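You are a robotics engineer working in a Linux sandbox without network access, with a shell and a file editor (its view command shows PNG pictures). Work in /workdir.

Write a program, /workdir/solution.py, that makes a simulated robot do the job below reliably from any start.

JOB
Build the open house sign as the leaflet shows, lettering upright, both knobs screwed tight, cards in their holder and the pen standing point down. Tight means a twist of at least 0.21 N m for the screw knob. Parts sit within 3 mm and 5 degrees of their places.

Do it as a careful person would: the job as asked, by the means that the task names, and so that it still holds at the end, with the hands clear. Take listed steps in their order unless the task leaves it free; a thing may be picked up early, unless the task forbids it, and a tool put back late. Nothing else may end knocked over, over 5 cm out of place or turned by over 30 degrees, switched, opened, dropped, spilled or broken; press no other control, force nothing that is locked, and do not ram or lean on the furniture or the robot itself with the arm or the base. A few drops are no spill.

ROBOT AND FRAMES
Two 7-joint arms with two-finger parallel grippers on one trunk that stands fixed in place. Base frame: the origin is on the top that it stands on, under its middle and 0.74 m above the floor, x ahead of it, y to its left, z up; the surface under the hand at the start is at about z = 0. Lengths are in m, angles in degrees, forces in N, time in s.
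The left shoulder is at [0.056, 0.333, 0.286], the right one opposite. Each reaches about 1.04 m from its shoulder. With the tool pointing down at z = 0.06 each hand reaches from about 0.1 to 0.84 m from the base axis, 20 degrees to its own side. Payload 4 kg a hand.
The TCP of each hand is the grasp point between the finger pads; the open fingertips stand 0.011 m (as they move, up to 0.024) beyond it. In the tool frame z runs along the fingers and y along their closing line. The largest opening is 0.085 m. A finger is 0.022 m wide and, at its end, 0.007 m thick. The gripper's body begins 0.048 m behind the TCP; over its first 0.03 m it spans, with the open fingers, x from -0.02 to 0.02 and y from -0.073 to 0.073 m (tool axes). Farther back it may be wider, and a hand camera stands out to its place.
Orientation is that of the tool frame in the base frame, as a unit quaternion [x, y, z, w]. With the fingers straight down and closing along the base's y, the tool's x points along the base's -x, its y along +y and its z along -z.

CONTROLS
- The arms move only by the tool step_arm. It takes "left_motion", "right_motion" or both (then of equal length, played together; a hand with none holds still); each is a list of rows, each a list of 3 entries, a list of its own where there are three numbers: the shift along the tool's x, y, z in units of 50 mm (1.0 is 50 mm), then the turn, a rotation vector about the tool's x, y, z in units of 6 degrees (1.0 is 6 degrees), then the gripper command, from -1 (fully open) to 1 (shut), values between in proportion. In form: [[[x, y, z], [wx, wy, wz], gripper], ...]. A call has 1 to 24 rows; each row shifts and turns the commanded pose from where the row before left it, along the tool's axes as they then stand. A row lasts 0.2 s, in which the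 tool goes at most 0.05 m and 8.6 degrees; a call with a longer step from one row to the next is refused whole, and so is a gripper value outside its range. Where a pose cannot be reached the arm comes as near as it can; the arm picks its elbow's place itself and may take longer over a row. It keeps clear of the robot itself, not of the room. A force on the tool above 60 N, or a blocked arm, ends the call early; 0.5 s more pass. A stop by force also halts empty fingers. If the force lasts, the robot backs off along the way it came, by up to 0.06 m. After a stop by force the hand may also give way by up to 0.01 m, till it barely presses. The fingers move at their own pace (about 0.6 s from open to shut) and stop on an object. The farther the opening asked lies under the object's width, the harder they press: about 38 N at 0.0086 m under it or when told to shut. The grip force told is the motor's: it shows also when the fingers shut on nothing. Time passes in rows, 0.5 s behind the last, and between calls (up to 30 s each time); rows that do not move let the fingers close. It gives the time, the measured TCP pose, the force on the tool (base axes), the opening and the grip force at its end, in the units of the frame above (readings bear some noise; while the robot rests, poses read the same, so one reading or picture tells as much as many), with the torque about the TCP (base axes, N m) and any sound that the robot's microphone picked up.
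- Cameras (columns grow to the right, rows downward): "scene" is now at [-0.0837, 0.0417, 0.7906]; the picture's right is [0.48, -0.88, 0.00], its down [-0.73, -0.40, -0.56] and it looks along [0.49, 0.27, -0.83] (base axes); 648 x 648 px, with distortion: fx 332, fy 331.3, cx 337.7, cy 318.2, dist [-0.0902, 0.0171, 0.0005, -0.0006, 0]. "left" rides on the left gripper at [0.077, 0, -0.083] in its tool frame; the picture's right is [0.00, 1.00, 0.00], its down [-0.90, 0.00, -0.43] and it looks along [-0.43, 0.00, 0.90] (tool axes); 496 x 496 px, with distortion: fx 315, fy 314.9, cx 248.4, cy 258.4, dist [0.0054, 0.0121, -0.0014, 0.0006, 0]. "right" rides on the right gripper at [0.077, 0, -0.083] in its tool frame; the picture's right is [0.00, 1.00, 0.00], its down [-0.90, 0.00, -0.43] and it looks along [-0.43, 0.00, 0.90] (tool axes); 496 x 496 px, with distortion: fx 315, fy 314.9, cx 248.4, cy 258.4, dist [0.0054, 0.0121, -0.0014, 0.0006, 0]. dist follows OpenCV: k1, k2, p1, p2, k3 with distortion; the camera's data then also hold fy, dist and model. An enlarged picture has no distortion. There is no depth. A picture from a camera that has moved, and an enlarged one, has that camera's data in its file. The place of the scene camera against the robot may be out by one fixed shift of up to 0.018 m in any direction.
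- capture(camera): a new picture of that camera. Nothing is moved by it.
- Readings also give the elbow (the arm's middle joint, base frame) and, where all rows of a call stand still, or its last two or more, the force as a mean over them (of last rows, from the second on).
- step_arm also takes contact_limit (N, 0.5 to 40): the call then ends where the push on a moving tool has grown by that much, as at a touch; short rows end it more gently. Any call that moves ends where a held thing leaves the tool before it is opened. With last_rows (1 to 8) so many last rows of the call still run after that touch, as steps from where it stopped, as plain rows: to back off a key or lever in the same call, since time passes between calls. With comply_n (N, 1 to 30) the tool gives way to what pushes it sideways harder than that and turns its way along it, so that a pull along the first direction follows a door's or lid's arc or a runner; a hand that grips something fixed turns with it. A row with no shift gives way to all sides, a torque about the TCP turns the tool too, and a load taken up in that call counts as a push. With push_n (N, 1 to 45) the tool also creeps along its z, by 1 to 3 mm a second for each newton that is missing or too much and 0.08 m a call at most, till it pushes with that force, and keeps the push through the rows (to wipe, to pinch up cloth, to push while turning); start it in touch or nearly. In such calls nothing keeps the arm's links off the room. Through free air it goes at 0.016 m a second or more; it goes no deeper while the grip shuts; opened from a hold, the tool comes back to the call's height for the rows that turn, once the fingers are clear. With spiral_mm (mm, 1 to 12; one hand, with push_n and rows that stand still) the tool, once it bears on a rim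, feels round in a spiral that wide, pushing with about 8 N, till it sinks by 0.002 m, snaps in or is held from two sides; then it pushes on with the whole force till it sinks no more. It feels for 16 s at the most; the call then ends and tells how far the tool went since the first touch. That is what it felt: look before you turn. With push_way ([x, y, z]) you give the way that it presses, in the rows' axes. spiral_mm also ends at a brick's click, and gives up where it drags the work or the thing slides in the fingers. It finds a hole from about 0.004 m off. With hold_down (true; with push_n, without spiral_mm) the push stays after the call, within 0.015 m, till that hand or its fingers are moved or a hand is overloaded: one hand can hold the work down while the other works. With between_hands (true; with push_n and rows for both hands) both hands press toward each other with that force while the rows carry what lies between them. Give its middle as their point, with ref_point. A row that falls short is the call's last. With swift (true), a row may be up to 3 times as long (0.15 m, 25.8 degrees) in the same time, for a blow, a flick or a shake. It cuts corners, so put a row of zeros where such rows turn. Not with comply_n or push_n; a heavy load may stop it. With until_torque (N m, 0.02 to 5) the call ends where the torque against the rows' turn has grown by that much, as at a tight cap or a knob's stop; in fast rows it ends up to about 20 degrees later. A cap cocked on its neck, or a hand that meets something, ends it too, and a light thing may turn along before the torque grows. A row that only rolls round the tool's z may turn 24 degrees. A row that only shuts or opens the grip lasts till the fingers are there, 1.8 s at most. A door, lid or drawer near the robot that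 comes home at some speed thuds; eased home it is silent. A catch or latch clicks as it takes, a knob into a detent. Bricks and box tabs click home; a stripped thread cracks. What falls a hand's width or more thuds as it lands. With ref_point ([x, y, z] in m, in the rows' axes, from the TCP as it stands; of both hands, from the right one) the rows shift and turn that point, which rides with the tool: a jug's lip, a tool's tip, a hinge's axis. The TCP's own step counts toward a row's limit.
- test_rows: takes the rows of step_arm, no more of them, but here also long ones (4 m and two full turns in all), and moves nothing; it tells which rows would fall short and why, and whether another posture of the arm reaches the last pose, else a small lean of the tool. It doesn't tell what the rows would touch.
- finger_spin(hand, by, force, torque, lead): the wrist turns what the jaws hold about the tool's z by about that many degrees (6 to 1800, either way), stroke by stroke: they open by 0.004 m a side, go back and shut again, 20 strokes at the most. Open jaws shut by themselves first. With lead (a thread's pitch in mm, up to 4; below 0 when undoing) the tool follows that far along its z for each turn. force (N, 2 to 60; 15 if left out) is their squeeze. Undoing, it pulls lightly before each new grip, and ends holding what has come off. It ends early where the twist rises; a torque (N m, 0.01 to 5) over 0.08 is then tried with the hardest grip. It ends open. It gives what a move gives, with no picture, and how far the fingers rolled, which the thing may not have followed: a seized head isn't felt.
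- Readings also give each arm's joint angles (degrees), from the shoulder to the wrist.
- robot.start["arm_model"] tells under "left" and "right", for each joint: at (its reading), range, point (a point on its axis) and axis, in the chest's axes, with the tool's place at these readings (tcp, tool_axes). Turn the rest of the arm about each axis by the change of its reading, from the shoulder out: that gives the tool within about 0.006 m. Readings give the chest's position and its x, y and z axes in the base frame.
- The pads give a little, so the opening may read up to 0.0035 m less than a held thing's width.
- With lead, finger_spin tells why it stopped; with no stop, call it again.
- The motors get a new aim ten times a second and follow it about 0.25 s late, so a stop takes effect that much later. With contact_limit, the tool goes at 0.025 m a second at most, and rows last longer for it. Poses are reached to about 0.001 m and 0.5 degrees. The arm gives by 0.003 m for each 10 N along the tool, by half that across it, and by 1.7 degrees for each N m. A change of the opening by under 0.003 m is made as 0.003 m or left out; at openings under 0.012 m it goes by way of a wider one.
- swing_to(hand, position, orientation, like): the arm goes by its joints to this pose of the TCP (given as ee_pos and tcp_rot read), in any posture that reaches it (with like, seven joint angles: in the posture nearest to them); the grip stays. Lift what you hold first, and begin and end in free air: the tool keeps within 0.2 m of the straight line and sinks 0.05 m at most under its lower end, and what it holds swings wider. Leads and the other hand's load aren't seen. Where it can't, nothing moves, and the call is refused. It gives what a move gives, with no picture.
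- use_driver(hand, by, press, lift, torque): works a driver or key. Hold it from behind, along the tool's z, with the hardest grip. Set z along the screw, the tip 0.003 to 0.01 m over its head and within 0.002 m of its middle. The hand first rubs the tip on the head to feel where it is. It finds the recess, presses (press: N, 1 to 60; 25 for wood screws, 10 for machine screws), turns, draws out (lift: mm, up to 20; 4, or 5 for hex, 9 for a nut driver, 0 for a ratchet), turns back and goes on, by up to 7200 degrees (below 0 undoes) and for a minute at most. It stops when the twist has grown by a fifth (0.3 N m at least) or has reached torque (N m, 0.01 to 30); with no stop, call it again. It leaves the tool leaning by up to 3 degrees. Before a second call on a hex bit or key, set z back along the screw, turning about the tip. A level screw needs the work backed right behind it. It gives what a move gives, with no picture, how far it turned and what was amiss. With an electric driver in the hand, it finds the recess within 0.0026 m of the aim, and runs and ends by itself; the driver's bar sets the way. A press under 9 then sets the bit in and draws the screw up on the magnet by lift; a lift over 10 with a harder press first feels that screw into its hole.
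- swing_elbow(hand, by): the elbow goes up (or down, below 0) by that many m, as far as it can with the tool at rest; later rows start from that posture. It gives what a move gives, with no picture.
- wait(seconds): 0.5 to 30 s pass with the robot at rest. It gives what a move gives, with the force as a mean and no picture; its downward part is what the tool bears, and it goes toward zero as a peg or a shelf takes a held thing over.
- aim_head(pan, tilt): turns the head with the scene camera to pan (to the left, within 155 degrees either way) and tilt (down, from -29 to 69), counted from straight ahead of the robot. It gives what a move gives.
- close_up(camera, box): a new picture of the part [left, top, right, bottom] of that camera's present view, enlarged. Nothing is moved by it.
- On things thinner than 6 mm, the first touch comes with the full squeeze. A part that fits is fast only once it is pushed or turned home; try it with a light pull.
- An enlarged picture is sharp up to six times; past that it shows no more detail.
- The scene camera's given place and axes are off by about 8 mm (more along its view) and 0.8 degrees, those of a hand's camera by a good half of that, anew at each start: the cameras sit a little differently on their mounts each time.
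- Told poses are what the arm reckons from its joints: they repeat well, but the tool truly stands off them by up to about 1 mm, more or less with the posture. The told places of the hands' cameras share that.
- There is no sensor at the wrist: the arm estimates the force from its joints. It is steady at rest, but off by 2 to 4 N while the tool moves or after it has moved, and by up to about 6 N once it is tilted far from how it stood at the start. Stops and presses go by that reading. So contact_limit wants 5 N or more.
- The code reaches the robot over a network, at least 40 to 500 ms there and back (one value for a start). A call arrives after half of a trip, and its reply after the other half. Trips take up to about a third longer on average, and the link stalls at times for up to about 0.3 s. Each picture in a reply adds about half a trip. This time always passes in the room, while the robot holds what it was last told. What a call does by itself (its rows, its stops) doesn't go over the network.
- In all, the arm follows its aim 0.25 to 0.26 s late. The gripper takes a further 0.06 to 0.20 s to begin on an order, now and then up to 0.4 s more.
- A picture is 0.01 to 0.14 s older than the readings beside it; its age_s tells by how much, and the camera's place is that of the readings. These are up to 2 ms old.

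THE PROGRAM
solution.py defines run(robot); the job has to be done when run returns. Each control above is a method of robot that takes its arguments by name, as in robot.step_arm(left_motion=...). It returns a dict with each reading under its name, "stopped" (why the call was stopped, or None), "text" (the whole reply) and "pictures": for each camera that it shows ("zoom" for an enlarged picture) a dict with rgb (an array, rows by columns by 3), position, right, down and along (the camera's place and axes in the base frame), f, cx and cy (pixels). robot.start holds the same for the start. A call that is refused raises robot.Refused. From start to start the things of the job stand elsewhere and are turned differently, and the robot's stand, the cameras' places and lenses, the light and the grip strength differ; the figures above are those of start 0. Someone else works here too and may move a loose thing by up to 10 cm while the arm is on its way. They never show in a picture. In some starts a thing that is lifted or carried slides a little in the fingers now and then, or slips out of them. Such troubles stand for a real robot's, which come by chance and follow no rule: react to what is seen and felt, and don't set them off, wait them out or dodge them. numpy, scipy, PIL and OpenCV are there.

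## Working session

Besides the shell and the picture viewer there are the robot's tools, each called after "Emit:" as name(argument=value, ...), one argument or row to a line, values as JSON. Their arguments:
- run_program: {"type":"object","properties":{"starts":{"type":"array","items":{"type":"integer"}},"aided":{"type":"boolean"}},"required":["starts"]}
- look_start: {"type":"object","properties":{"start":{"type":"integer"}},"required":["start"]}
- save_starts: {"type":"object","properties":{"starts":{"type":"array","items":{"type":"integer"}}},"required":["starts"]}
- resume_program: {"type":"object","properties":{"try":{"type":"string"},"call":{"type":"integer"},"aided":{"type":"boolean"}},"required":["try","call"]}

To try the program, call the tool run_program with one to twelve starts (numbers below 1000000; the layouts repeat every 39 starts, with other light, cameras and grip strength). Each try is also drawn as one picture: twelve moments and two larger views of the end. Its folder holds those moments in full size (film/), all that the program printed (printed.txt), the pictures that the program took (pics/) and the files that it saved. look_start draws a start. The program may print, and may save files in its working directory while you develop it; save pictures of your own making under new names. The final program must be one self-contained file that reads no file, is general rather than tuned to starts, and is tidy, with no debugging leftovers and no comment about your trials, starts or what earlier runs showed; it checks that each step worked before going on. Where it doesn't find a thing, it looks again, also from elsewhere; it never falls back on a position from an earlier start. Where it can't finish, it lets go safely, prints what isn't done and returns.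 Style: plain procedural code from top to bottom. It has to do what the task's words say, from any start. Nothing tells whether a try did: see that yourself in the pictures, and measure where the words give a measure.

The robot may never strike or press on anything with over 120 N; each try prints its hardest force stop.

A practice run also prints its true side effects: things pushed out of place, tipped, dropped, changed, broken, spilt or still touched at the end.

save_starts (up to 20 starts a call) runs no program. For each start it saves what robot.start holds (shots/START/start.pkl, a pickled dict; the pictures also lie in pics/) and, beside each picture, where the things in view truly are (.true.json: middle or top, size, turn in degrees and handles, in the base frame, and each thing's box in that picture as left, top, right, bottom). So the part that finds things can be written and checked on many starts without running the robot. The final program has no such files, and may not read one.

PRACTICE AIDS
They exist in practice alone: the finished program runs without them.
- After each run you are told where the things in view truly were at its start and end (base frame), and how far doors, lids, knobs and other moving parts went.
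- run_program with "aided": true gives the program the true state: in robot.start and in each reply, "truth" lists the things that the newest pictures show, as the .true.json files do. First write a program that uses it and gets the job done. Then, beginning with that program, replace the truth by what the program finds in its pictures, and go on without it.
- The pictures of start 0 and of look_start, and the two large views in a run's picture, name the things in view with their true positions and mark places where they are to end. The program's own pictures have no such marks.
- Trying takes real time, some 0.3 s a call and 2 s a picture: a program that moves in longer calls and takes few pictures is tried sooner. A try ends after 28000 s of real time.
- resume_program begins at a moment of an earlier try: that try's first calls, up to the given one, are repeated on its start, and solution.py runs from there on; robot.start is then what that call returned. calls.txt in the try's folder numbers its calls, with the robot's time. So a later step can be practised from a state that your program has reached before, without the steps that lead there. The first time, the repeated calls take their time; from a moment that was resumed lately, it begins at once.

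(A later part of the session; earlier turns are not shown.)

```bash
cd /workdir && cat src/h_plan.py src/f_see.py
```

```text
# ---------------------------------------------------------------- choosing grasps and places

PICK_PLAY, RELEASE_PLAY, REGRASP_COST = 0.013, 0.009, 8.0


def make_place(pose, entry=0.0, hosts=(), aside=(0, 0, 0), cost=0.0, give=6.0, axial=False):
    """A pose for a part.

    entry: how deep it sinks into its hosts; aside: a step out from under an overhang; give: how far it may lean
    as it goes in; axial: it is to be screwed on."""
    way = [0 * Z, (entry + (0.03 if axial else 0.014)) * Z]
    if any(aside):
        way[1:] = (entry + 0.008) * Z, (entry + 0.014) * Z + aside
    return dict(pose=pose, entry=entry, hosts=hosts, way=np.array(way), cost=cost, give=give, axial=axial, go=shifted)


def backed_off(tools, shift):
    """Poses of the tool moved by a shift whose rise is slanted so that it runs along the pads."""
    along = Z - tools[..., 2, 1:2] * tools[..., :3, 1]
    tools = tools.copy()
    tools[..., :3, 3] += shift + shift[2] * (along / along[..., 2:] - Z)
    return tools


def tool_costs(tools, widths, place, play, solids):
    """What it costs to have the hand at these poses, and to come and go there; infinite where it cannot be."""
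    costs = 0.7 * (1 - tools[:, 2, 2] ** 2) / tools[:, 2, 2] ** 2 + 6 * tools[:, 2, 1] ** 2
    way = np.vstack([place['way'], place['way'][-1] + 0.1 * Z])
    for shift in way:
        costs += strain(place['go'](tools, shift)) * (1 if shift[2] == 0 else 0.3)
    gaps = np.where(costs < np.inf, 0.04, 0)
    stops = [(way[0], 0)] + [(shift, play) for a, b in zip(way, way[1:])
                             for shift in np.linspace(a, b, 1 + int(np.ceil(norm(b - a) / 0.02)), endpoint=False)]
    for shift, wider in stops:
        live = gaps > 0.001
        if live.any():
            there = place['go'](tools[live], shift)
            gaps[live] = np.minimum(gaps[live], clearance(there, balls_at(widths[live] + wider), solids))
    return np.where(gaps > 0.001, costs + (np.maximum(0.008 - gaps, 0) / 0.0025) ** 2, np.inf)


def place_costs(name, place, play, grasps, widths):
    """The cost of each grasp with the part at the place, and the tool's pose for it."""
    twins = np.array(things[name]['kind']['twins'])
    tools = place['pose'] @ twins[:, None] @ grasps
    costs = np.full(tools.shape[:2], np.inf)
    fair = (tools[..., 2, 2] < (-0.96 if place['axial'] else -0.45)) & (np.abs(tools[..., 2, 1]) < (0.5 if len(twins) > 2 else 0.8))
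    if fair.any():
        widths = np.broadcast_to(widths, fair.shape)[fair]
        costs[fair] = tool_costs(tools[fair], widths, place, play, obstacles(name))
        costs[fair] += norm(tools[fair][:, :3, 0] - hand['aim'][:3, 0]) * 0.4
    if place['axial']:
        costs += 50 * (1 + tools[..., 2, 2]) + 400 * norm(grasps[:, :2, 3])
    best = np.argmin(costs, 0)
    return costs.min(0) + place['cost'], tools[best, np.arange(len(grasps))]


def free_spots(name, count=6):
    """Level spots on or by the mat with room for a part and a hand, away from where the sign is built."""
    radius = norm(things[name]['kind']['hull'][0][1])
    spots = grid(steps(-0.22, 0.22, 0.01), steps(-0.45, 0.45, 0.01)) + things['mat']['pose'][:2, 3]
    within = over('mat', spots)
    spots = spots[(np.abs(within) > radius + 0.005) & (within > -radius - 0.025)]
    tools = np.array([frame([*at, z + 0.025]) @ DOWN for at, z in zip(spots, floor_at(spots))])
    solids = [(S, half) for S, half in obstacles(name) if S[2, 3] + half[2] > MAT_TOP + 0.001]
    solids.append(solid([-0.065, -0.125, 0], [0.065, 0.125, 0.2], things['base']['pose']))
    room = clearance(tools, np.array([[0, 0, 0.01, radius + 0.005], [0, 0, -0.12, 0.06]]), solids, -1)
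    merit = np.minimum(room, 0.02) + 0.01 * (floor_at(spots) > 0) - 0.05 * abs(norm(spots - SHOULDER[:2]) - 0.45)
    chosen = []
    while len(chosen) < count and merit.max() > -0.5:
        chosen.append(spots[np.argmax(merit)])
        merit[norm(spots - chosen[-1]) < 0.08] = -1
    return chosen


def resting_places(name, rests):
    kind, places = things[name]['kind'], []
    for at in free_spots(name):
        for rest in rests:
            yaws = np.arange(0, 360 / len(kind['twins']) if rest[2, 2] > 0.99 else 360, 30.0)
            cost = 2.0 * (over('mat', at) < 0) + 3 * norm(at - things[name]['pose'][:2, 3])
            places += [make_place(pose, cost=cost) for pose in resting(kind, rest, np.tile(at, (len(yaws), 1)), yaws)]
    return places


def whence(name, goals):
    """The place from which a part is to be taken."""
    thing = things[name]
    near = min(goals, key=lambda goal: norm(goal['pose'][:3, 3] - thing['pose'][:3, 3]))
    if near['hosts'] and norm(near['pose'][:2, 3] - thing['pose'][:2, 3]) < 0.015:
        sunk = max(near['pose'][2, 3] + near['entry'] - thing['pose'][2, 3], 0)
        return dict(make_place(thing['pose'], sunk, aside=(near['way'][-1] - near['way'][1]) * [1, 1, 0]), go=backed_off)
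    return dict(make_place(thing['pose'], 0.03), go=backed_off)


def add_rests(name, onward):
    """Adds places to put the part down on its way, with what it costs to get from them to a goal."""
    kind = things[name]['kind']
    rests = things[name]['homes'] + resting_places(name, kind['rests'])
    if not rests:
        return
    at_rest = np.array([place_costs(name, rest, PICK_PLAY, kind['grasps'], kind['widths'])[0] for rest in rests])
    best = np.min(onward['costs'], 0)
    for _ in range(3):
        by_rest = at_rest + (at_rest + kind['costs'] + best).min(1, keepdims=True) + REGRASP_COST
        best = np.minimum(best, by_rest.min(0))
    onward['places'] += rests
    onward['costs'] += list(by_rest)


def plan_move(name, goals, onward):
    """Chooses a grasp and where to put the part: at a goal, or at a rest from which the goal is in reach.

    onward keeps what has been worked out about the goals and rests from call to call. Where there is no room for
    a square grip, the part is gripped askew, and the fingers turn it as they close."""
    thing, kind = things[name], things[name]['kind']
    grasps = kind['grasps'], kind['widths']
    if not onward:
        onward.update(places=list(goals), grasp=[],
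                      costs=[place_costs(name, goal, RELEASE_PLAY, *grasps)[0] for goal in goals])
    for skew, tip, wider, farthest in kind['skews']:
        start, openings = whence(name, goals), np.minimum(kind['widths'] + PICK_PLAY + wider, WIDEST)
        askew = turn(Z, skew) @ turn(unit(np.cross(Z, thing['pose'][:3, 2])), tip)
        start['pose'] = about(apply(thing['pose'], kind['middle']), askew) @ thing['pose']
        costs, tools = place_costs(name, start, PICK_PLAY + wider, *grasps)
        costs += np.where(kind['asides'] < farthest, kind['costs'] + thing['doubts'], np.inf)
        costs[clearance(tools, balls_at(openings), placed(thing['pose'], kind['cores']), -1) < 0.0015] = np.inf
        if np.min(costs + onward['costs']) > 3 * REGRASP_COST and len(onward['places']) == len(goals):
            add_rests(name, onward)
        totals = costs + onward['costs']
        totals[:, onward['grasp']] -= 4
        place, grasp = np.unravel_index(np.argmin(totals), totals.shape)
        if totals[place, grasp] < np.inf:
            onward['grasp'] = thing['grasp'] = [grasp]
            return dict(tool=tools[grasp], width=kind['widths'][grasp], opening=openings[grasp],
                        askew=wider > 0, start=start, place=onward['places'][place], cost=totals[place, grasp])
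    raise NoGrip('there is no way to grip the ' + name)


def place_for_load(places):
    """The best of the places for the part as it sits in the hand, with its pose there; None if none will do."""
    name, within = hand['load']
    width = np.array([grip_width()])
    options = [place_costs(name, place, RELEASE_PLAY, inv(within)[None], width) + (place,) for place in places]
    cost, tool, place = min(options, key=lambda option: option[0][0], default=([np.inf], None, None))
    return dict(place, pose=tool[0] @ within) if cost[0] < np.inf else None


def leaning_place(place):
    """The part's pose at the place, leaning within its give if the hand needs that; None if that is not enough."""
    name, within = hand['load']
    width = np.array([grip_width()] * 5)
    leans = np.array([0, 0.5, -0.5, 1, -1]) * place['give']
    poses = np.array([about(place['pose'][:3, 3], turn(hand['aim'][:3, 1], lean)) @ place['pose'] for lean in leans])
    costs = tool_costs(poses @ inv(within), width, place, RELEASE_PLAY, obstacles(name))
    costs += 8 * (leans / place['give']) ** 2
    return poses[np.argmin(costs)] if costs.min() < np.inf else None


def plan_drag(name):
    """Chooses a pose in which the shut fingers press on a lying part, and a shift that gives the part more room."""
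    pose, outline = things[name]['pose'], things[name]['kind']['outline']
    skin, solids = apply(pose, skeleton([outline], 0.006)) + 0.002 * Z, obstacles(name)
    middle = (pose @ outline[0])[:3, 3]
    shifts = np.array([apply(turn(Z, a), far * X) for a in range(0, 360, 15) for far in (0.03, 0.05, 0.07, 0.1)])
    caught = buried(skin + np.multiply.outer(steps(0, 1, 0.05), shifts)[:, :, None], solids).mean(2)
    footprint = np.c_[skin[:, :2], np.tile([MAT_TOP + 0.003, 0], (len(skin), 1))]
    balls = np.vstack([footprint, [*middle[:2], 0.12, 0.05]])
    room = clearance(np.array([frame(shift) for shift in shifts]), balls, obstacles(name, 'mat'), -1)
    uneven = np.array([np.ptp(floor_at(skin[:, :2] + shift[:2])) for shift in shifts])
    merits = np.minimum(room, 0.03) - 0.15 * norm(shifts) - uneven - (caught.max(0) > caught[0] + 0.01)
    top = [*middle[:2], heights(middle[None, :2], placed(pose, [outline]))[0]]
    tools = np.array([frame(top) @ yaw @ turn(Y, lean) @ DOWN @ frame([np.sign(lean) * 0.011, 0, -fingertip(0)])
                      for yaw in ALL_ROUND for lean in (0, -20, 20, -40, 40)])
    if np.ptp(skin[:, 2]) < 0.06 and caught[0, 0] < 0.15:
        for shift in shifts[np.argsort(-merits)[:np.sum(merits > -0.5)]]:
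            costs = sum(tool_costs(shifted(tools, share * shift), np.zeros(len(tools)), make_place(pose), 0, solids)
                        for share in (0, 0.5, 1))
            if costs.min() < np.inf:
                return tools[np.argmin(costs)], shift
    raise NoGrip('there is no way to grip the ' + name)

# ---------------------------------------------------------------- pictures

# A tint is log red/green, log blue/green and log brightness, less the mat's. A colour is a set of soft rules for it:
# weights for the three, and the sums at which the rule begins to hold and holds fully.
UNCOLOURED = [([0.83, 0.55, 0], -0.2, -0.08), ([-0.83, -0.55, 0], -0.16, -0.07), ([0, -1, 0], -0.2, -0.08)]
COLOURS = {
    'walnut': [([0.83, 0.55, -0.03], 0.03, 0.09), ([-0.83, -0.55, 0], -0.35, -0.22)],
    'white': UNCOLOURED + [([1.2, -1.2, 1], 0.15, 0.5), ([-1, 1, -0.22], -0.52, -0.4), ([0, 0, 1], -0.45, 0),
                           ([-0.83, -0.55, 0], -0.09, -0.04)],
    'black': UNCOLOURED + [([0, 0, -1], -0.1, 0.8)],
    'brass': [([0, -1, 0], 0.42, 0.7), ([1, 0, 0], -0.15, 0)],
    'green': [([-0.83, -0.55, 0], 0.08, 0.28), ([0.45, -1, 0], -0.05, 0.08), ([-1, 0, 0], -0.15, -0.03)],
    'red': [([0.83, 0.55, 0], 0.16, 0.36)],
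    'blue': [([0.3, 1, 0], 0.05, 0.18), ([-1, 0, 0], -0.3, -0.15)],
    'teal': [([-1, -0.6, 0], 0.1, 0.35), ([-0.45, 1, 0], -0.05, 0.08)],
}

lenses = {}  # by camera: its error against the told pose, the doubt (m) that is left, and the mat's tint in it


def fill_hull(image, uv, value):
    corners = np.round(np.clip(uv, -20000, 20000)).astype(np.int32)
    cv2.fillConvexPoly(image, cv2.convexHull(corners), value)


def blind_spots(camera):
    """The parts of the left arm that may be in a camera's way, as groups of balls in the base frame."""
    readings = hand['readings']
    balls = balls_at(readings['left_grip_width']).astype(float)
    y, z = balls[:, 1].copy(), balls[:, 2].copy()
    balls[:, :3] = apply(tool_pose(), balls[:, :3])
    groups = [balls[(side * y >= 0) & (z > -0.085)] for side in (-1, 1)]
    if camera == 'scene':
        joints = [SHOULDER * [1, 1, 0], SHOULDER, readings['left_elbow'], balls[-1, :3]]
        groups += [np.c_[[a, b], [radius, radius]] for a, b, radius in zip(joints, joints[1:], (0.055, 0.07, 0.07))]
        groups.append(balls[z < -0.075])
    return groups


def make_view(picture, camera, blind):
    """A picture made ready for use; 'open' marks where the arm is not in the way."""
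    rgb = picture['rgb'].astype(np.float32)
    image = cv2.GaussianBlur(np.sqrt(rgb + 10) / 5, (0, 0), 0.8)
    logs = np.log(cv2.GaussianBlur(rgb, (0, 0), 0.8) + 8)
    view = dict(image=image, faint=max(1.5 * np.median(norm(image[:, 2:] - image[:, :-2])), 0.025),
                tint=np.dstack([logs[..., 0] - logs[..., 1], logs[..., 2] - logs[..., 1], logs.mean(2)]),
                camera=camera, told=told_pose(picture), f=picture['f'],
                centre=np.array([picture['cx'], picture['cy']]), open=np.zeros(rgb.shape[:2], np.uint8))
    palm = int(picture['cy'] + 0.7 * picture['f']) if camera == 'left' else len(rgb)
    view['open'][3:min(palm, len(rgb) - 3), 3:-3] = 1
    for balls in blind:
        rims = balls[:, None, :3] + (balls[:, None, 3:] + lenses[camera]['doubt']) * unit(grid(*[[-1, 0, 1]] * 3))
        points = apply(into_camera(view), rims.reshape(-1, 3))
        fill_hull(view['open'], project(view, points[points[:, 2] > 0.015]), 0)
    return view


def look(camera, points=None, margin=0.012):
    """A picture with the arm at rest, enlarged to the given points."""
    first = hand['robot'].start['pictures'][camera]
    size = full = len(first['rgb'])
    corner = np.zeros(2)
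    if points is not None:
        told = tool_pose() @ MOUNT if camera == 'left' else told_pose(first)
        seen = apply(inv(told @ lenses[camera]['error']), points)
        uv = project(dict(f=first['f'], centre=np.array([first['cx'], first['cy']])), seen)
        rim = margin * first['f'] / np.maximum(seen[:, 2:], 0.03)
        lo, hi = np.clip((uv - rim).min(0), 0, full), np.clip((uv + rim).max(0), 0, full)
        size = int(np.clip((hi - lo).max(), full / 6 + 1, full))
        corner = np.clip((lo + hi - size) / 2, 0, full - size)
    left, top = (int(c) for c in corner)
    picture = hand['robot'].close_up(camera=camera, box=[left, top, left + size, top + size])['pictures']['zoom']
    return make_view(picture, camera, blind_spots(camera))


def told_pose(picture):
    axes = np.array([picture['right'], picture['down'], picture['along']]).T
    return frame(picture['position'], Rotation.from_matrix(axes).as_matrix())


def into_camera(view):
    return inv(view['told'] @ lenses[view['camera']]['error'])


def how_like(tints, colour):
    """How surely tints (less the mat's) are of a colour, or of one of several, from 0 to 1."""
    rules = [np.min([(tints @ np.float32(weights) - low) / (high - low) for weights, low, high in COLOURS[each]], 0)
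             for each in colour.split(' or ')]
    return np.clip(np.max(rules, 0), 0, 1)


def likeness(view, colour):
    """For each pixel, how surely it has the colour. For the mat's grey: how much less warm it is than most."""
    if colour == 'grey':
        warmth = view['tint'][..., 0] - view['tint'][..., 1]
        return np.clip((np.percentile(warmth[view['open'] > 0], 75) - warmth) / 0.3, 0, 1)
    if colour not in view:
        view[colour] = how_like(view['tint'] - lenses[view['camera']]['tint'], colour)
    return view[colour]


def known(*leave_out):
    return [thing for name, thing in things.items() if name not in leave_out and thing['pose'] is not None]


def body_points(name):
    return apply(things[name]['pose'], things[name]['kind']['skin'])


def racks():
    return [each for thing in things.values() for each in thing['rack']]


def cores(*leave_out):
    return [each for thing in known(*leave_out) for each in placed(thing['pose'], thing['kind']['cores'])]


def screens(view, *leave_out):
    """What may hide a thing, as solids in the camera's frame."""
    return placed(into_camera(view), racks() + cores('mat', *leave_out))


def unclaimed(view, solids):
    """Marks the pixels that show neither the robot nor one of the solids."""
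    free = view['open'].copy()
    for S, half in solids + ROBOT_BODY * (view['camera'] == 'left'):
        points = apply(into_camera(view), skeleton([(S, half)], 0.1))
        if (points[:, 2] > 0.02).sum() > 2:
            fill_hull(free, project(view, points[points[:, 2] > 0.02]), 0)
    return free.astype(np.float32)


def hulls(*leave_out):
    return [each for thing in known(*leave_out) for each in placed(thing['pose'], thing['kind']['hull'])]
```

```bash
cd /workdir && cat dev.py pp.py && cat off.py && cat ev.py
```

```text
# ================= development hooks
import pickle, time, os, traceback
OUT=open('log.txt','w'); np.set_printoptions(precision=2,suppress=True,linewidth=220)
DEV=dict(calls=0,truth=[],n=0,pics=0)
TRUE={'first post':'grooved post','second post':'grooved post','green strip':'green sign strip','red panel':'red sign panel','blue strip':'blue sign strip','rail':'cap rail','first knob':'screw knob','second knob':'screw knob','holder':'card holder','cards':'business card pack','pen':'guest pen','base':'sign base'}
def say(*a): print('%3d %5.1f'%(DEV['calls'],hand['readings']['t']),*a,file=OUT,flush=True)
def brief(name,pose):
    k=things[name]['kind']; m=apply(pose,k['middle']+([0,0,0.001] if 'post' in name else 0))
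    s='(%.4f %.4f %.4f y%.1f t%.1f)'%(*m,heading(pose[:3,1] if abs(pose[2,2])>.8 else pose[:3,2]),angle(pose[:3,2],Z))
    c=[t for t in DEV['truth'] if t['name']==TRUE.get(name)]
    if c:
        t=min(c,key=lambda t:norm(m-t['centre'])); s+=' err%s T[y%g t%g]'%(((m-t['centre'])*1e3).round(1),t['yaw'],t['tilt'])
    return s
def mm(T): return (offset(T)*[1e3,1e3,1e3,1,1,1]).round(1)
class Spy:
    def __init__(s,r): s.r=r; s.start=r.start; s.Refused=r.Refused
    def __getattr__(s,k):
        def f(**a):
            try: out=getattr(s.r,k)(**a)
            except s.r.Refused as e: DEV['calls']+=1; say('REFUSED',k,e); raise
            DEV['calls']+=1
            if out.get('truth'): DEV['truth']=out['truth']
            if k=='close_up': DEV['pics']+=1
            if out.get('stopped'): say('   stop:',k,'contact' if 'as much as was asked' in out['stopped'] else out['stopped'][:110],'F',out.get('left_wrist_force'),'w',out.get('left_grip_width'))
            if k=='finger_spin': say('   spin:',out.get('fingers rolled'),out['left_ee_pos'],out['left_ft_torque'])
            if k.startswith('swing'): say('   swing',hand['readings']['left_joint angles'],'->',out['left_joint angles'])
            snd=[v for kk,v in out.items() if 'sound' in kk or 'heard' in kk]
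            if snd: say('   SOUND',snd)
            return out
        return f
def hook(name,after=None,before=None):
    f=globals()[name]
    def g(*a,**k):
        if before: before(*a,**k)
        t=time.process_time()
        try: r=f(*a,**k)
        except Trouble as e:
            if not getattr(e,'said',0): say('TROUBLE in',name,':',e); e.said=1
            raise
        DEV['dt']=time.process_time()-t
        if after: after(r,*a,**k)
        return r
    globals()[name]=g
_make_view=make_view
VIEWS={}
def make_view(picture,camera,blind):
    v=_make_view(picture,camera,blind); v['id']=DEV['calls']; VIEWS[v['id']]=(camera,[b.astype(np.float32) for b in blind],dict(lenses[camera])); return v
def state():
    return dict(things={n:{k:v for k,v in t.items() if k!='kind'} for n,t in things.items()},clutter=list(clutter),hand={k:v for k,v in hand.items() if k not in('robot','readings')},width=hand['readings']['left_grip_width'],truth=DEV['truth'],call=DEV['calls'],lenses={k:dict(v) for k,v in lenses.items()})
def plain(x):
    if isinstance(x,dict): return {k:plain(v) for k,v in x.items() if k!='go'}
    return [plain(v) for v in x] if isinstance(x,list) else x
REC=[]; DEV['depth']=0
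def show_fit(r,name,guesses,views,sigma,reach,axes=None,hosts=()):
    if len(views)<4: say('   fit',name,'pic',views[0]['id'],'n',len(guesses),'sh %.2f p %.2f'%(r['share'],r['paint']),brief(name,r['pose']),'amiss %.2f'%r['amiss'] if hosts else '')
    REC.append(dict(state(),what='fit',name=name,result=r,guesses=guesses,views=[v['id'] for v in views],sigma=sigma,reach=reach,axes=axes,hosts=hosts))
def bf_after(*a): DEV['depth']=0; show_fit(*a)
hook('best_fit',bf_after,lambda *a:DEV.update(depth=1))
hook('fit_thing',lambda r,name,guess,*a:DEV['depth'] or show_fit(r,name,[guess],*a))
hook('spot',lambda r,name,*a:say('spot',name,r and brief(name,things[name]['pose']),'%.1fs'%DEV['dt']))
hook('calibrate',lambda r,c,v,*a:len(v)==1 or say('calibrate %.2f'%r,c,mm(lenses[c]['error']),brief('base',things['base']['pose']) if things['base']['pose'] is not None else ''))
def tl(T): return '(%.3f %.3f %.3f lean %.0f cam %.0f)'%(*T[:3,3],angle(T[:3,2],-Z),heading(T[:3,0]))
def plan_after(r,name,goals,onward):
    say('plan',name,'cost %.1f'%r['cost'],'tool',tl(r['tool']),'grasp',mm(things[name]['kind']['grasps'][things[name]['grasp'][0]])[:3],'w%.0f'%(r['width']*1e3),'askew'*int(r['askew']),'to',r['place']['pose'][:3,3].round(3).tolist(),'t%.0f'%angle(r['place']['pose'][:3,2],Z),'%.1fs'%DEV['dt'])
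hook('plan_move',plan_after,lambda name,goals,onward:REC.append(dict(state(),what='plan',name=name,goals=goals)))
def ml_before(*a): DEV['within']=hand['load'][1]
hook('measure_load',lambda r,*a:say('load moved',mm(hand['load'][1]@inv(DEV['within'])),'host shift',mm(inv(tool_pose())@r@tool_pose()),'w',hand['readings']['left_grip_width']),ml_before)
hook('lower_into',lambda r,*a:say('lowered short %.1f'%(r*1e3),'feel',a[2]*1e3,'off',((tool_pose()@hand['load'][1])[:2,3]-a[1][:2,3])*1e3,tl(tool_pose()),'F',hand['readings']['left_wrist_force']))
hook('bring',None,lambda name,*a:(say('=== bring',name),REC.append(dict(state(),what='bring',name=name))))
hook('set_opening',lambda r,w:say('grip %.3f -> %.4f'%(w,r),hand['readings']['left_finger_force']))
hook('in_place',lambda r,name,goals:things[name]['moved'] and say('in place' if r else 'NOT IN PLACE',name,mm(inv(min(goals,key=lambda g:norm(g['pose'][:3,3]-things[name]['pose'][:3,3]))['pose'])@things[name]['pose'])))
hook('plan_drag',lambda r,name:say('drag',name,tl(r[0]),r[1]*1e3))
for _n in ('take','put','move','route','locate','inspect'): hook(_n)
_run=run
def resume(robot):
    import glob
    d,call=open('/workdir/resume.txt').read().split(); d=glob.glob('/workdir/runs/'+d+'*')[0]
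    r=[r for r in pickle.load(open(d+'/rec.pkl','rb'))[0] if r['call']==int(call) and r['what'] in('bring','plan')][0]
    first=pickle.load(open(d+'/first.pkl','rb')); pickle.dump(first,open('first.pkl','wb'))
    kit=make_kit(); things.update({n:dict({'tight':False,'homes':[],'drags':0}|t,kind=kit[n],doubts=0.0,grasp=[],done=n in ORDER[:ORDER.index(r['name'])] and t['moved']) for n,t in r['things'].items()})
    clutter[:]=r['clutter']; lenses.update(r['lenses']); hand.update({'way out':[]}|r['hand'],robot=robot,readings=robot.start)
    for n in things: note_rack(n); things[n]['goals']=[]; things[n]['homes']=[dict(h,go=shifted) for h in things[n]['homes']]
    robot.start=dict(robot.start,pictures=first); DEV['calls']=int(call)
    try: build()
    except Trouble as e: say('STOPPED',e)
    follow([raised(hand['aim'], 0.38)], contact_limit=20)
def run(robot):
    try:
        if robot.start['t']>0: resume(Spy(robot))
        else: pickle.dump(robot.start['pictures'],open('first.pkl','wb')); _run(Spy(robot))
    except Exception: traceback.print_exc(file=OUT); OUT.flush(); raise
    finally:
        T={}
        for cam in ('left','scene'):
            for t in robot.capture(camera=cam).get('truth',[]): T[t['name'],tuple(t['centre'])]=t
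        pickle.dump(list(T.values()),open('end.pkl','wb'))
        pickle.dump((plain(REC),VIEWS),open('rec.pkl','wb')); say('END cpu %.0f pics %d'%(time.process_time(),DEV['pics']))
_print=print
def print(*a,**k):
    if k: _print(*a,**k)
    else: say('PRINT',*a)
# pp.py RUN size cols callids... : pictures by call number (no rec needed)
import sys,glob,numpy as np
from PIL import Image,ImageDraw
RUN=glob.glob('/workdir/runs/'+sys.argv[1])[0]; size=int(sys.argv[2]); cols=int(sys.argv[3])
ids=[int(l.split()[0]) for l in open(RUN+'/calls.txt') if 'close_up' in l]
files=sorted(glob.glob(RUN+'/pics/*_zoom.png'),key=lambda f:int(f.split('/')[-1].split('_')[0]))
P=dict(zip(ids[::-1],files[::-1])); sel=[int(a) for a in sys.argv[4:]]
W=Image.new('RGB',(size*cols,size*((len(sel)+cols-1)//cols)))
for k,i in enumerate(sel):
    im=Image.open(P[i]).convert('RGB').resize((size,size)); ImageDraw.Draw(im).text((5,5),str(i),fill=(255,255,0)); W.paste(im,(size*(k%cols),size*(k//cols)))
W.save('/workdir/a.png')
# offline helpers: exec(open('off.py').read())
import glob
for f in sorted(glob.glob('/workdir/src/[a-z]_*.py')): exec(compile(open(f).read(),f,'exec'))
import pickle,json,sys,time
from PIL import Image
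np.set_printoptions(precision=3,suppress=True,linewidth=200)
hand.update(load=None)
def loadpic(path):
    p=json.load(open(path[:-4]+'.json')); p['rgb']=np.array(Image.open(path).convert('RGB')); return p
def rgb_of(view): return (view['image']*5)**2-10
def overlay(view,items,scale=1,step=4):
    rgb=rgb_of(view)
    im=np.clip(rgb*(220/np.percentile(rgb,99))*(0.6+0.4*view['open'][...,None]),0,255).astype(np.uint8)
    im=cv2.resize(im,None,fx=scale,fy=scale,interpolation=cv2.INTER_CUBIC)
    for model,M,screens in items:
        pts,_=edge_points(view,model,M,screens,step)
        for u,v in (project(view,apply(M,pts))+0.5)*scale-0.5: cv2.circle(im,(int(u*16),int(v*16)),10,(0,255,255),-1,cv2.LINE_AA,4)
    return im
def show_all(view,scale=1,step=4):
    return overlay(view,[(t['kind'],into_camera(view)@t['pose'],screens(view,n)) for n,t in things.items() if t['pose'] is not None],scale,step)
def tile(ims,cols,out,size=None):
    if size: ims=[cv2.resize(m,(size,size),interpolation=cv2.INTER_AREA) for m in ims]
    h,w=ims[0].shape[:2]; W=np.zeros((h*((len(ims)+cols-1)//cols),w*cols,3),np.uint8)
    for i,m in enumerate(ims): W[h*(i//cols):h*(i//cols+1),w*(i%cols):w*(i%cols+1)]=m
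    Image.fromarray(W).save(out)
def brief(name,pose):
    k=things[name]['kind']; m=apply(pose,k['middle'])
    return '(%.4f %.4f %.4f yaw %.1f tilt %.1f)'%(*m,heading(pose[:3,1]),angle(pose[:3,2],Z))
KIT=None
def openrun(d):
    global RUN,REC,PICS,KIT,VIEWS
    RUN=(glob.glob('/workdir/runs/'+d) or sorted(glob.glob('/workdir/runs/'+d+'*')))[0]; REC,VIEWS=pickle.load(open(RUN+'/rec.pkl','rb'))
    ids=[int(l.split()[0]) for l in open(RUN+'/calls.txt') if 'close_up' in l]
    files=sorted(glob.glob(RUN+'/pics/*_zoom.png'),key=lambda f:int(f.split('/')[-1].split('_')[0]))
    PICS=dict(zip(ids[::-1],files[::-1]))
    KIT=KIT or make_kit()
def restore(r):
    hand['aim']=np.eye(4)
    things.clear(); things.update({n:dict({'homes':[],'drags':0,'grasp':[],'goals':[],'done':False}|t,kind=KIT[n]) for n,t in r['things'].items()})
    clutter[:]=r['clutter']; lenses.update({k:dict(v) for k,v in r['lenses'].items()}); hand.update(r['hand']); hand['readings']={'left_grip_width':r['width']}
def view_at(i):
    cam,blind,lens=VIEWS[i]; keep=lenses.get(cam); lenses[cam]=lens
    v=make_view(loadpic(PICS[i]),cam,blind); v['id']=i; lenses[cam]=keep or lens; return v
def fits(i): return [r for r in REC if r['what']=='fit' and i in r['views']]
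def shot(i,k=-1,others=False):
    r=fits(i)[k]; restore(r); v=view_at(i); things[r['name']]['pose']=r['result']['pose']
    names=[n for n in things if things[n]['pose'] is not None] if others else [r['name'],*r['hosts']]
    im=overlay(v,[(things[n]['kind'],into_camera(v)@things[n]['pose'],screens(v,n)) for n in names],1,6)
    cv2.putText(im,'%d %.2f'%(i,r['result']['share']),(5,30),0,1,(255,255,0),2); return im
# replay of recorded vision events: python ev.py RUN [name filter] [first id]
__name__='x'; exec(open('/workdir/bs.py').read())
openrun(sys.argv[1]); old=int(RUN.split('/')[-1][:3])<24
FILT=sys.argv[2] if len(sys.argv)>2 else ''
groups={}
for r in REC:
    if r['what']=='fit' and r['views'][0]>sorted(VIEWS)[7 if old else 9] and len(r['views'])<4: groups.setdefault(tuple(r['views']),[]).append(r)
LENS={}
if old:
    fn='/tmp/lens_%s.pkl'%RUN.split('/')[-1]
    if not glob.glob(fn):
        argv=sys.argv; sys.argv=argv[:2]; src=open('bs2.py').read(); exec(src[:src.index('for n in LOOSE')].split('\n',1)[1]); sys.argv=argv
        pickle.dump({k:dict(v,doubt=0.002) for k,v in lenses.items()},open(fn,'wb'))
    LENS=pickle.load(open(fn,'rb'))
settle=lambda:None; check_load=lambda:None
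_fit=fit_thing; LAST=[]
def fit_thing(*a,**k): r=_fit(*a,**k); LAST.append(r); return r
for ids,rs in groups.items():
    r=rs[0]; name=r['name']
    if FILT not in name or (len(sys.argv)>3 and ids[0]!=int(sys.argv[3])): continue
    restore(r); lenses.update(LENS); views=[view_at(i) for i in ids]
    for t in things.values(): t.setdefault('goals',[]); t.setdefault('done',False)
    thing=things[name]; truth=r['truth']
    for k in range(REC.index(r) if 0 else 0): pass
    if thing['pose'] is None: continue
    if old:
        for n,t in things.items():   # true places for the others
            if t['pose'] is not None and 'post' in n and n!=name and t['moved'] and over('base',t['pose'][None,:2,3])[0]>0:
                s=np.sign((t['pose'][:3,3]-things['base']['pose'][:3,3])@things['base']['pose'][:3,1])
                t['pose']=things['base']['pose']@frame([POST_X,s*POST_Y,0])@turn(Z,90+90*s)
    if name in ORDER and thing['moved'] and not thing['goals'] and (things['rail']['moved'] or 'knob' not in name): thing['goals']=goals_for(name)
    both_views=lambda *a:views[-2:]; look=lambda *a:views[0]
    e0=err(name,thing['pose'],truth); LAST.clear(); t0=time.process_time(); extra=''
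    if r['axes'] is not None:
        what='load'; hosts=[h for h in r['hosts'] if h!='rail']
        try: c=measure_load(hosts); extra='corr %s amiss %.2f'%((offset(inv(thing['pose'])@c@thing['pose'])*[1e3,1e3,1e3,1,1,1]).round(1)[[0,1,2,5]],LAST[0]['amiss']) if hosts else ''
        except Trouble as e: extra='TROUBLE %s %.2f'%(e,LAST[0]['amiss'])
        ok=True
    elif len(ids)==1: what='conf'; ok=confirm(name)
    else: what='insp' if thing['sure'] else 'INSP'; ok=inspect(name,views[:-2])
    f=[x for x in LAST if np.allclose(x['pose'],thing['pose'])]; f=f[-1] if f else max(LAST,key=lambda x:x['score'])
    if ok: f=dict(f,pose=thing['pose'])
    e=err(name,f['pose'],truth)
    if e is None: continue
    dy=wrap(heading(f['pose'][:3,1] if abs(f['pose'][2,2])>.8 else f['pose'][:3,2])-e[2]['yaw'])
    dy=0 if name in('pen',) or 'knob' in name and f['pose'][2,2]>.8 else wrap(dy-90*('knob' in name)) if 'knob' in name or 'post' in name else wrap(2*dy)/2
    bad=norm(e[0])>2.2 or (abs(e[1])>3.5 and 'knob' not in name) or abs(e[1])>10
    print('%s %s %3d %-11s %s sh %.2f p %.2f n%4d e0 %5.1f err %s tilt %5.1f yaw %6.1f %s %s %.1fs'%(RUN.split('/')[-1][:3]+'_'+RUN.split('start')[-1],what,ids[0],name,'ok ' if ok else 'NO ',f['share'],f['paint'],f['points'],norm(e0[0]),e[0].round(1),e[1],dy,extra,'BAD' if bad else '',time.process_time()-t0),flush=True)
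    if len(sys.argv)>3:
        thing['pose']=f['pose']; names=[name]+[h for h in r['hosts']]
        tile([overlay(v,[(things[n]['kind'],into_camera(v)@things[n]['pose'],screens(v,n)) for n in names],1,5) for v in views],len(views),'a.png',640); print(e[2])
        for x in sorted(LAST,key=lambda x:-x["score"])[:5]: print('   ',brief(name,x['pose']),'sh %.2f p %.2f sc %.2f'%(x['share'],x['paint'],x['score']))
        break
```

```bash
cd /workdir && cat lg; ./lg 026_start90 100 240 | cut -c1-220 | head -90
```

```text
#!/bin/bash
# lg RUN [from_call] [to_call]; of a run of fits on one picture only the last is shown
d=$(ls -d /workdir/runs/$1 /workdir/runs/$1* 2>/dev/null | head -1); [ -d /workdir/runs/$1 ] && d=/workdir/runs/$1
awk -v a=${2:-24} -v b=${3:-99999} '($1+0>=a && $1+0<=b) || $1+0==0' $d/log.txt | grep -v " swing " | awk '{ if ($3=="fit") { if (h!="" && $1!=k) print h; h=$0; k=$1 } else { if (h!="") print h; h=""; print } } END { if (h!="") print h }' | sed -e 's/; the commanded pose is now.* F / F /' -e 's/  */ /g' | cut -c1-170
104 219.4 fit second knob pic 103 n 1 sh 0.90 p 0.80 (0.2673 0.0516 0.0554 y94.0 t29.7) err[-2.7 -2.4 1.4] T[y27 t123] 
104 219.4 load moved [ 7.4 0.2 5.1 0. -29.7 -0. ] host shift [0. 0. 0. 0. 0. 0.] w 0.0296
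107 225.9 stop: step_arm contact F [-3.2, -0.4, 2.5] w 0.0296
108 228.2 lowered short 3.5 feel [0. 0. 0.] off [ 0.31 -0.48] (0.271 0.054 0.051 lean 37 cam -135) F [-3.2, -0.5, 2.4]
109 229.5 grip 0.039 -> 0.0388 0.0
113 232.2 fit second knob pic 112 n 1 sh 0.62 p 0.84 (0.2680 0.0519 0.0267 y88.7 t0.0) err[-1. -1.1 -0.3] T[y34 t157] 
113 232.2 === bring first post
124 250.4 fit first post pic 120 n 1 sh 0.72 p 0.97 (0.4552 0.6399 0.1010 y-179.2 t0.0) err[ 0.2 -0.1 -0. ] T[y-90 t0] 
124 250.4 plan first post cost 0.6 tool (0.455 0.640 0.156 lean 0 cam 1) grasp [ 0. 0. 130.] w20 to [0.33, 0.438, 0.034] t0 0.0s
127 257.9 fit first post pic 127 n 1 sh 0.73 p 0.96 (0.4545 0.6398 0.1010 y-179.5 t0.0) err[-0.5 -0.2 -0. ] T[y-90 t0] 
127 257.9 plan first post cost -3.9 tool (0.454 0.640 0.156 lean 0 cam 1) grasp [ 0. 0. 130.] w20 to [0.33, 0.438, 0.034] t0 0.0s
131 263.9 grip 0.000 -> 0.0200 26.9
138 274.4 fit first post pic 137 n 1 sh 0.64 p 0.73 (0.3296 0.4370 0.1444 y-89.8 t1.0) err[ 0.6 -0. 3.4] T[y0 t1] amiss 0.11
138 274.4 load moved [-0.1 0.5 -0.2 0.4 0.1 0. ] host shift [-0.1 0. -0.1 0. 0. 0. ] w 0.02
141 278.2 stop: step_arm contact F [-1.5, -1.0, 2.1] w 0.02
142 281.5 lowered short 0.1 feel [0. 0. 0.] off [0.15 0.23] (0.330 0.438 0.164 lean 0 cam 90) F [-1.5, -1.4, 1.7]
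143 282.6 grip 0.029 -> 0.0292 0.1
147 285.7 fit first post pic 146 n 1 sh 0.73 p 0.92 (0.3303 0.4379 0.1092 y-90.3 t0.1) err[ 0.3 -0.1 0.2] T[y0 t0] 
147 285.7 in place first post [-0.3 0.2 0.2 0. 0.1 -0.4]
147 285.7 === bring second post
155 297.1 fit second post pic 151 n 1 sh 0.75 p 0.87 (0.4553 0.5499 0.1010 y90.1 t0.0) err[ 0.3 -0.1 -0. ] T[y90 t0] 
155 297.1 plan second post cost 0.2 tool (0.455 0.550 0.156 lean 0 cam 0) grasp [ 0. 0. 130.] w20 to [0.331, 0.242, 0.034] t0 0.0s
158 303.4 fit second post pic 158 n 1 sh 0.84 p 0.93 (0.4547 0.5500 0.1010 y90.5 t0.0) err[-0.3 -0. -0. ] T[y90 t0] 
158 303.4 plan second post cost -3.9 tool (0.455 0.550 0.156 lean 0 cam 0) grasp [ 0. 0. 130.] w20 to [0.331, 0.242, 0.034] t0 0.0s
162 309.7 grip 0.000 -> 0.0200 26.8
170 319.0 fit second post pic 169 n 1 sh 0.68 p 0.74 (0.3309 0.2411 0.1459 y90.1 t0.9) err[0.9 0.1 3.9] T[y90 t0] amiss 0.21
170 319.0 load moved [ 0.5 0.6 -0.8 0.3 0.3 -0.1] host shift [-0.1 0.3 -0.1 0. 0. 0. ] w 0.02
173 322.9 stop: step_arm contact F [-3.2, -0.2, 1.2] w 0.02
174 326.1 lowered short -0.1 feel [0. 0. 0.] off [0.48 0.42] (0.330 0.242 0.163 lean 0 cam -0) F [-2.9, -0.2, 0.9]
175 327.2 grip 0.029 -> 0.0292 0.1
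179 330.3 fit second post pic 178 n 1 sh 0.88 p 0.95 (0.3303 0.2414 0.1093 y90.2 t0.0) err[ 0.3 -0.6 0.3] T[y90 t0] 
179 330.3 in place second post [-0.4 -0.6 0.3 0. 0. 0.1]
179 330.3 === bring green strip
188 345.4 fit green strip pic 183 n 21 sh 0.86 p 0.84 (0.3249 0.5945 0.0230 y90.0 t0.0) err[-0.1 -0.5 0. ] T[y-90 t0] 
188 345.4 plan green strip cost 5.8 tool (0.325 0.589 0.050 lean 9 cam 90) grasp [ 0. -6. 42.] w6 to [0.33, 0.34, 0.034] t0 0.1s
191 353.5 fit green strip pic 191 n 1 sh 0.87 p 0.82 (0.3249 0.5951 0.0230 y90.2 t0.0) err[-0.1 0.1 0. ] T[y-90 t0] 
191 353.5 plan green strip cost 1.7 tool (0.325 0.589 0.050 lean 9 cam 90) grasp [ 0. -6. 42.] w6 to [0.33, 0.34, 0.034] t0 0.1s
195 359.6 grip 0.000 -> 0.0060 25.6
202 367.4 fit green strip pic 201 n 1 sh 0.58 p 0.87 (0.3309 0.3522 0.2317 y90.0 t0.1) err[-0.1 12.2 1.7] T[y-90 t1] amiss 0.26
202 367.4 load moved [ 0. 0.2 -1. 0.1 0.1 0.2] host shift [-0.2 -0.3 -0.1 0. 0. -0.1] w 0.006
208 374.8 fit green strip pic 207 n 1 sh 0.74 p 0.80 (0.3296 0.3407 0.1826 y89.8 t9.0) err[-0.4 -0.3 0.6] T[y-90 t10] 
208 374.8 load moved [-2.6 -0.1 -0.5 -0.1 8.4 0.1] host shift [0. 0. 0. 0. 0. 0.] w 0.006
208 374.8 lowered short 167.0 feel [0. 0. 0.] off [-0.34 4.31] (0.330 0.334 0.207 lean 9 cam 90) F [-1.5, -1.7, 4.4]
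212 382.2 fit green strip pic 211 n 1 sh 0.60 p 0.86 (0.3289 0.3474 0.2324 y89.9 t9.2) err[-0.1 7.4 2.4] T[y-90 t9] amiss 0.26
212 382.2 load moved [-0.4 -0. -0.3 -0. 0.6 -0. ] host shift [-0. -0.1 -0. 0. 0. -0.2] w 0.006
212 382.2 TROUBLE in put : the green strip has slid too far in the fingers
214 390.0 PRINT the green strip has slid too far in the fingers; trying again
220 397.0 fit green strip pic 219 n 1 sh 0.82 p 0.92 (0.3240 0.5953 0.0499 y90.4 t0.3) err[-0. 0.3 0.9] T[y-90 t1] 
220 397.0 load moved [ 0.3 0.1 0.3 0. -0. -0.1] host shift [0. 0. 0. 0. 0. 0.] w 0.006
223 400.2 stop: step_arm contact F [-2.3, 0.5, 2.1] w 0.006
224 403.2 lowered short 1.1 feel [0. 0. 0.] off [-0.11 0.63] (0.325 0.592 0.050 lean 0 cam 90) F [-2.1, 0.1, 1.7]
225 404.8 grip 0.015 -> 0.0148 0.1
229 407.5 fit green strip pic 228 n 21 sh 0.79 p 0.75 (0.3237 0.6347 0.0360 y90.3 t0.8) err[-1.3 40.7 13. ] T[y-90 t0] 
234 418.2 fit base pic 233 n 1 sh 0.78 p 0.88 (0.2954 0.3399 0.0210 y90.2 t0.0) err[ 0.4 -0.1 0. ] T[y-90 t0] 
234 418.2 NOT IN PLACE green strip [ -5.3 255. -26. 0. 0. 0.2]
234 418.2 plan green strip cost 6.7 tool (0.325 0.601 0.050 lean 9 cam -90) grasp [ 0. 6. 42.] w6 to [0.33, 0.34, 0.034] t0 0.1s
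239 428.7 fit green strip pic 239 n 1 sh 0.88 p 0.94 (0.3241 0.5945 0.0230 y90.4 t0.0) err[-0.9 0.5 0. ] T[y-90 t0] 
239 428.7 plan green strip cost 2.1 tool (0.324 0.601 0.050 lean 9 cam -90) grasp [ 0. 6. 42.] w6 to [0.33, 0.34, 0.034] t0 0.1s
```

```bash
cd /workdir && grep " 250.4 " runs/026_start90/log.txt | cut -c1-200; python pp.py 026_start90 480 4 120 123 124 127 137 138 146 147
```

```text
124 250.4    fit first post pic 120 n 1 sh 0.59 p 0.98 (0.4547 0.6398 0.1010 y91.1 t0.0) err[-0.3 -0.2 -0. ] T[y-90 t0] 
124 250.4    fit first post pic 120 n 1 sh 0.62 p 0.98 (0.4550 0.6399 0.1010 y90.4 t0.0) err[ 0.  -0.1 -0. ] T[y-90 t0] 
124 250.4    fit first post pic 120 n 24 sh 0.71 p 0.97 (0.4552 0.6399 0.1010 y-179.0 t0.0) err[ 0.2 -0.1 -0. ] T[y-90 t0] 
124 250.4    fit first post pic 120 n 1 sh 0.72 p 0.97 (0.4552 0.6399 0.1010 y-179.2 t0.0) err[ 0.2 -0.1 -0. ] T[y-90 t0] 
124 250.4 plan first post cost 0.6 tool (0.455 0.640 0.156 lean 0 cam 1) grasp [  0.   0. 130.] w20  to [0.33, 0.438, 0.034] t0 0.0s
```

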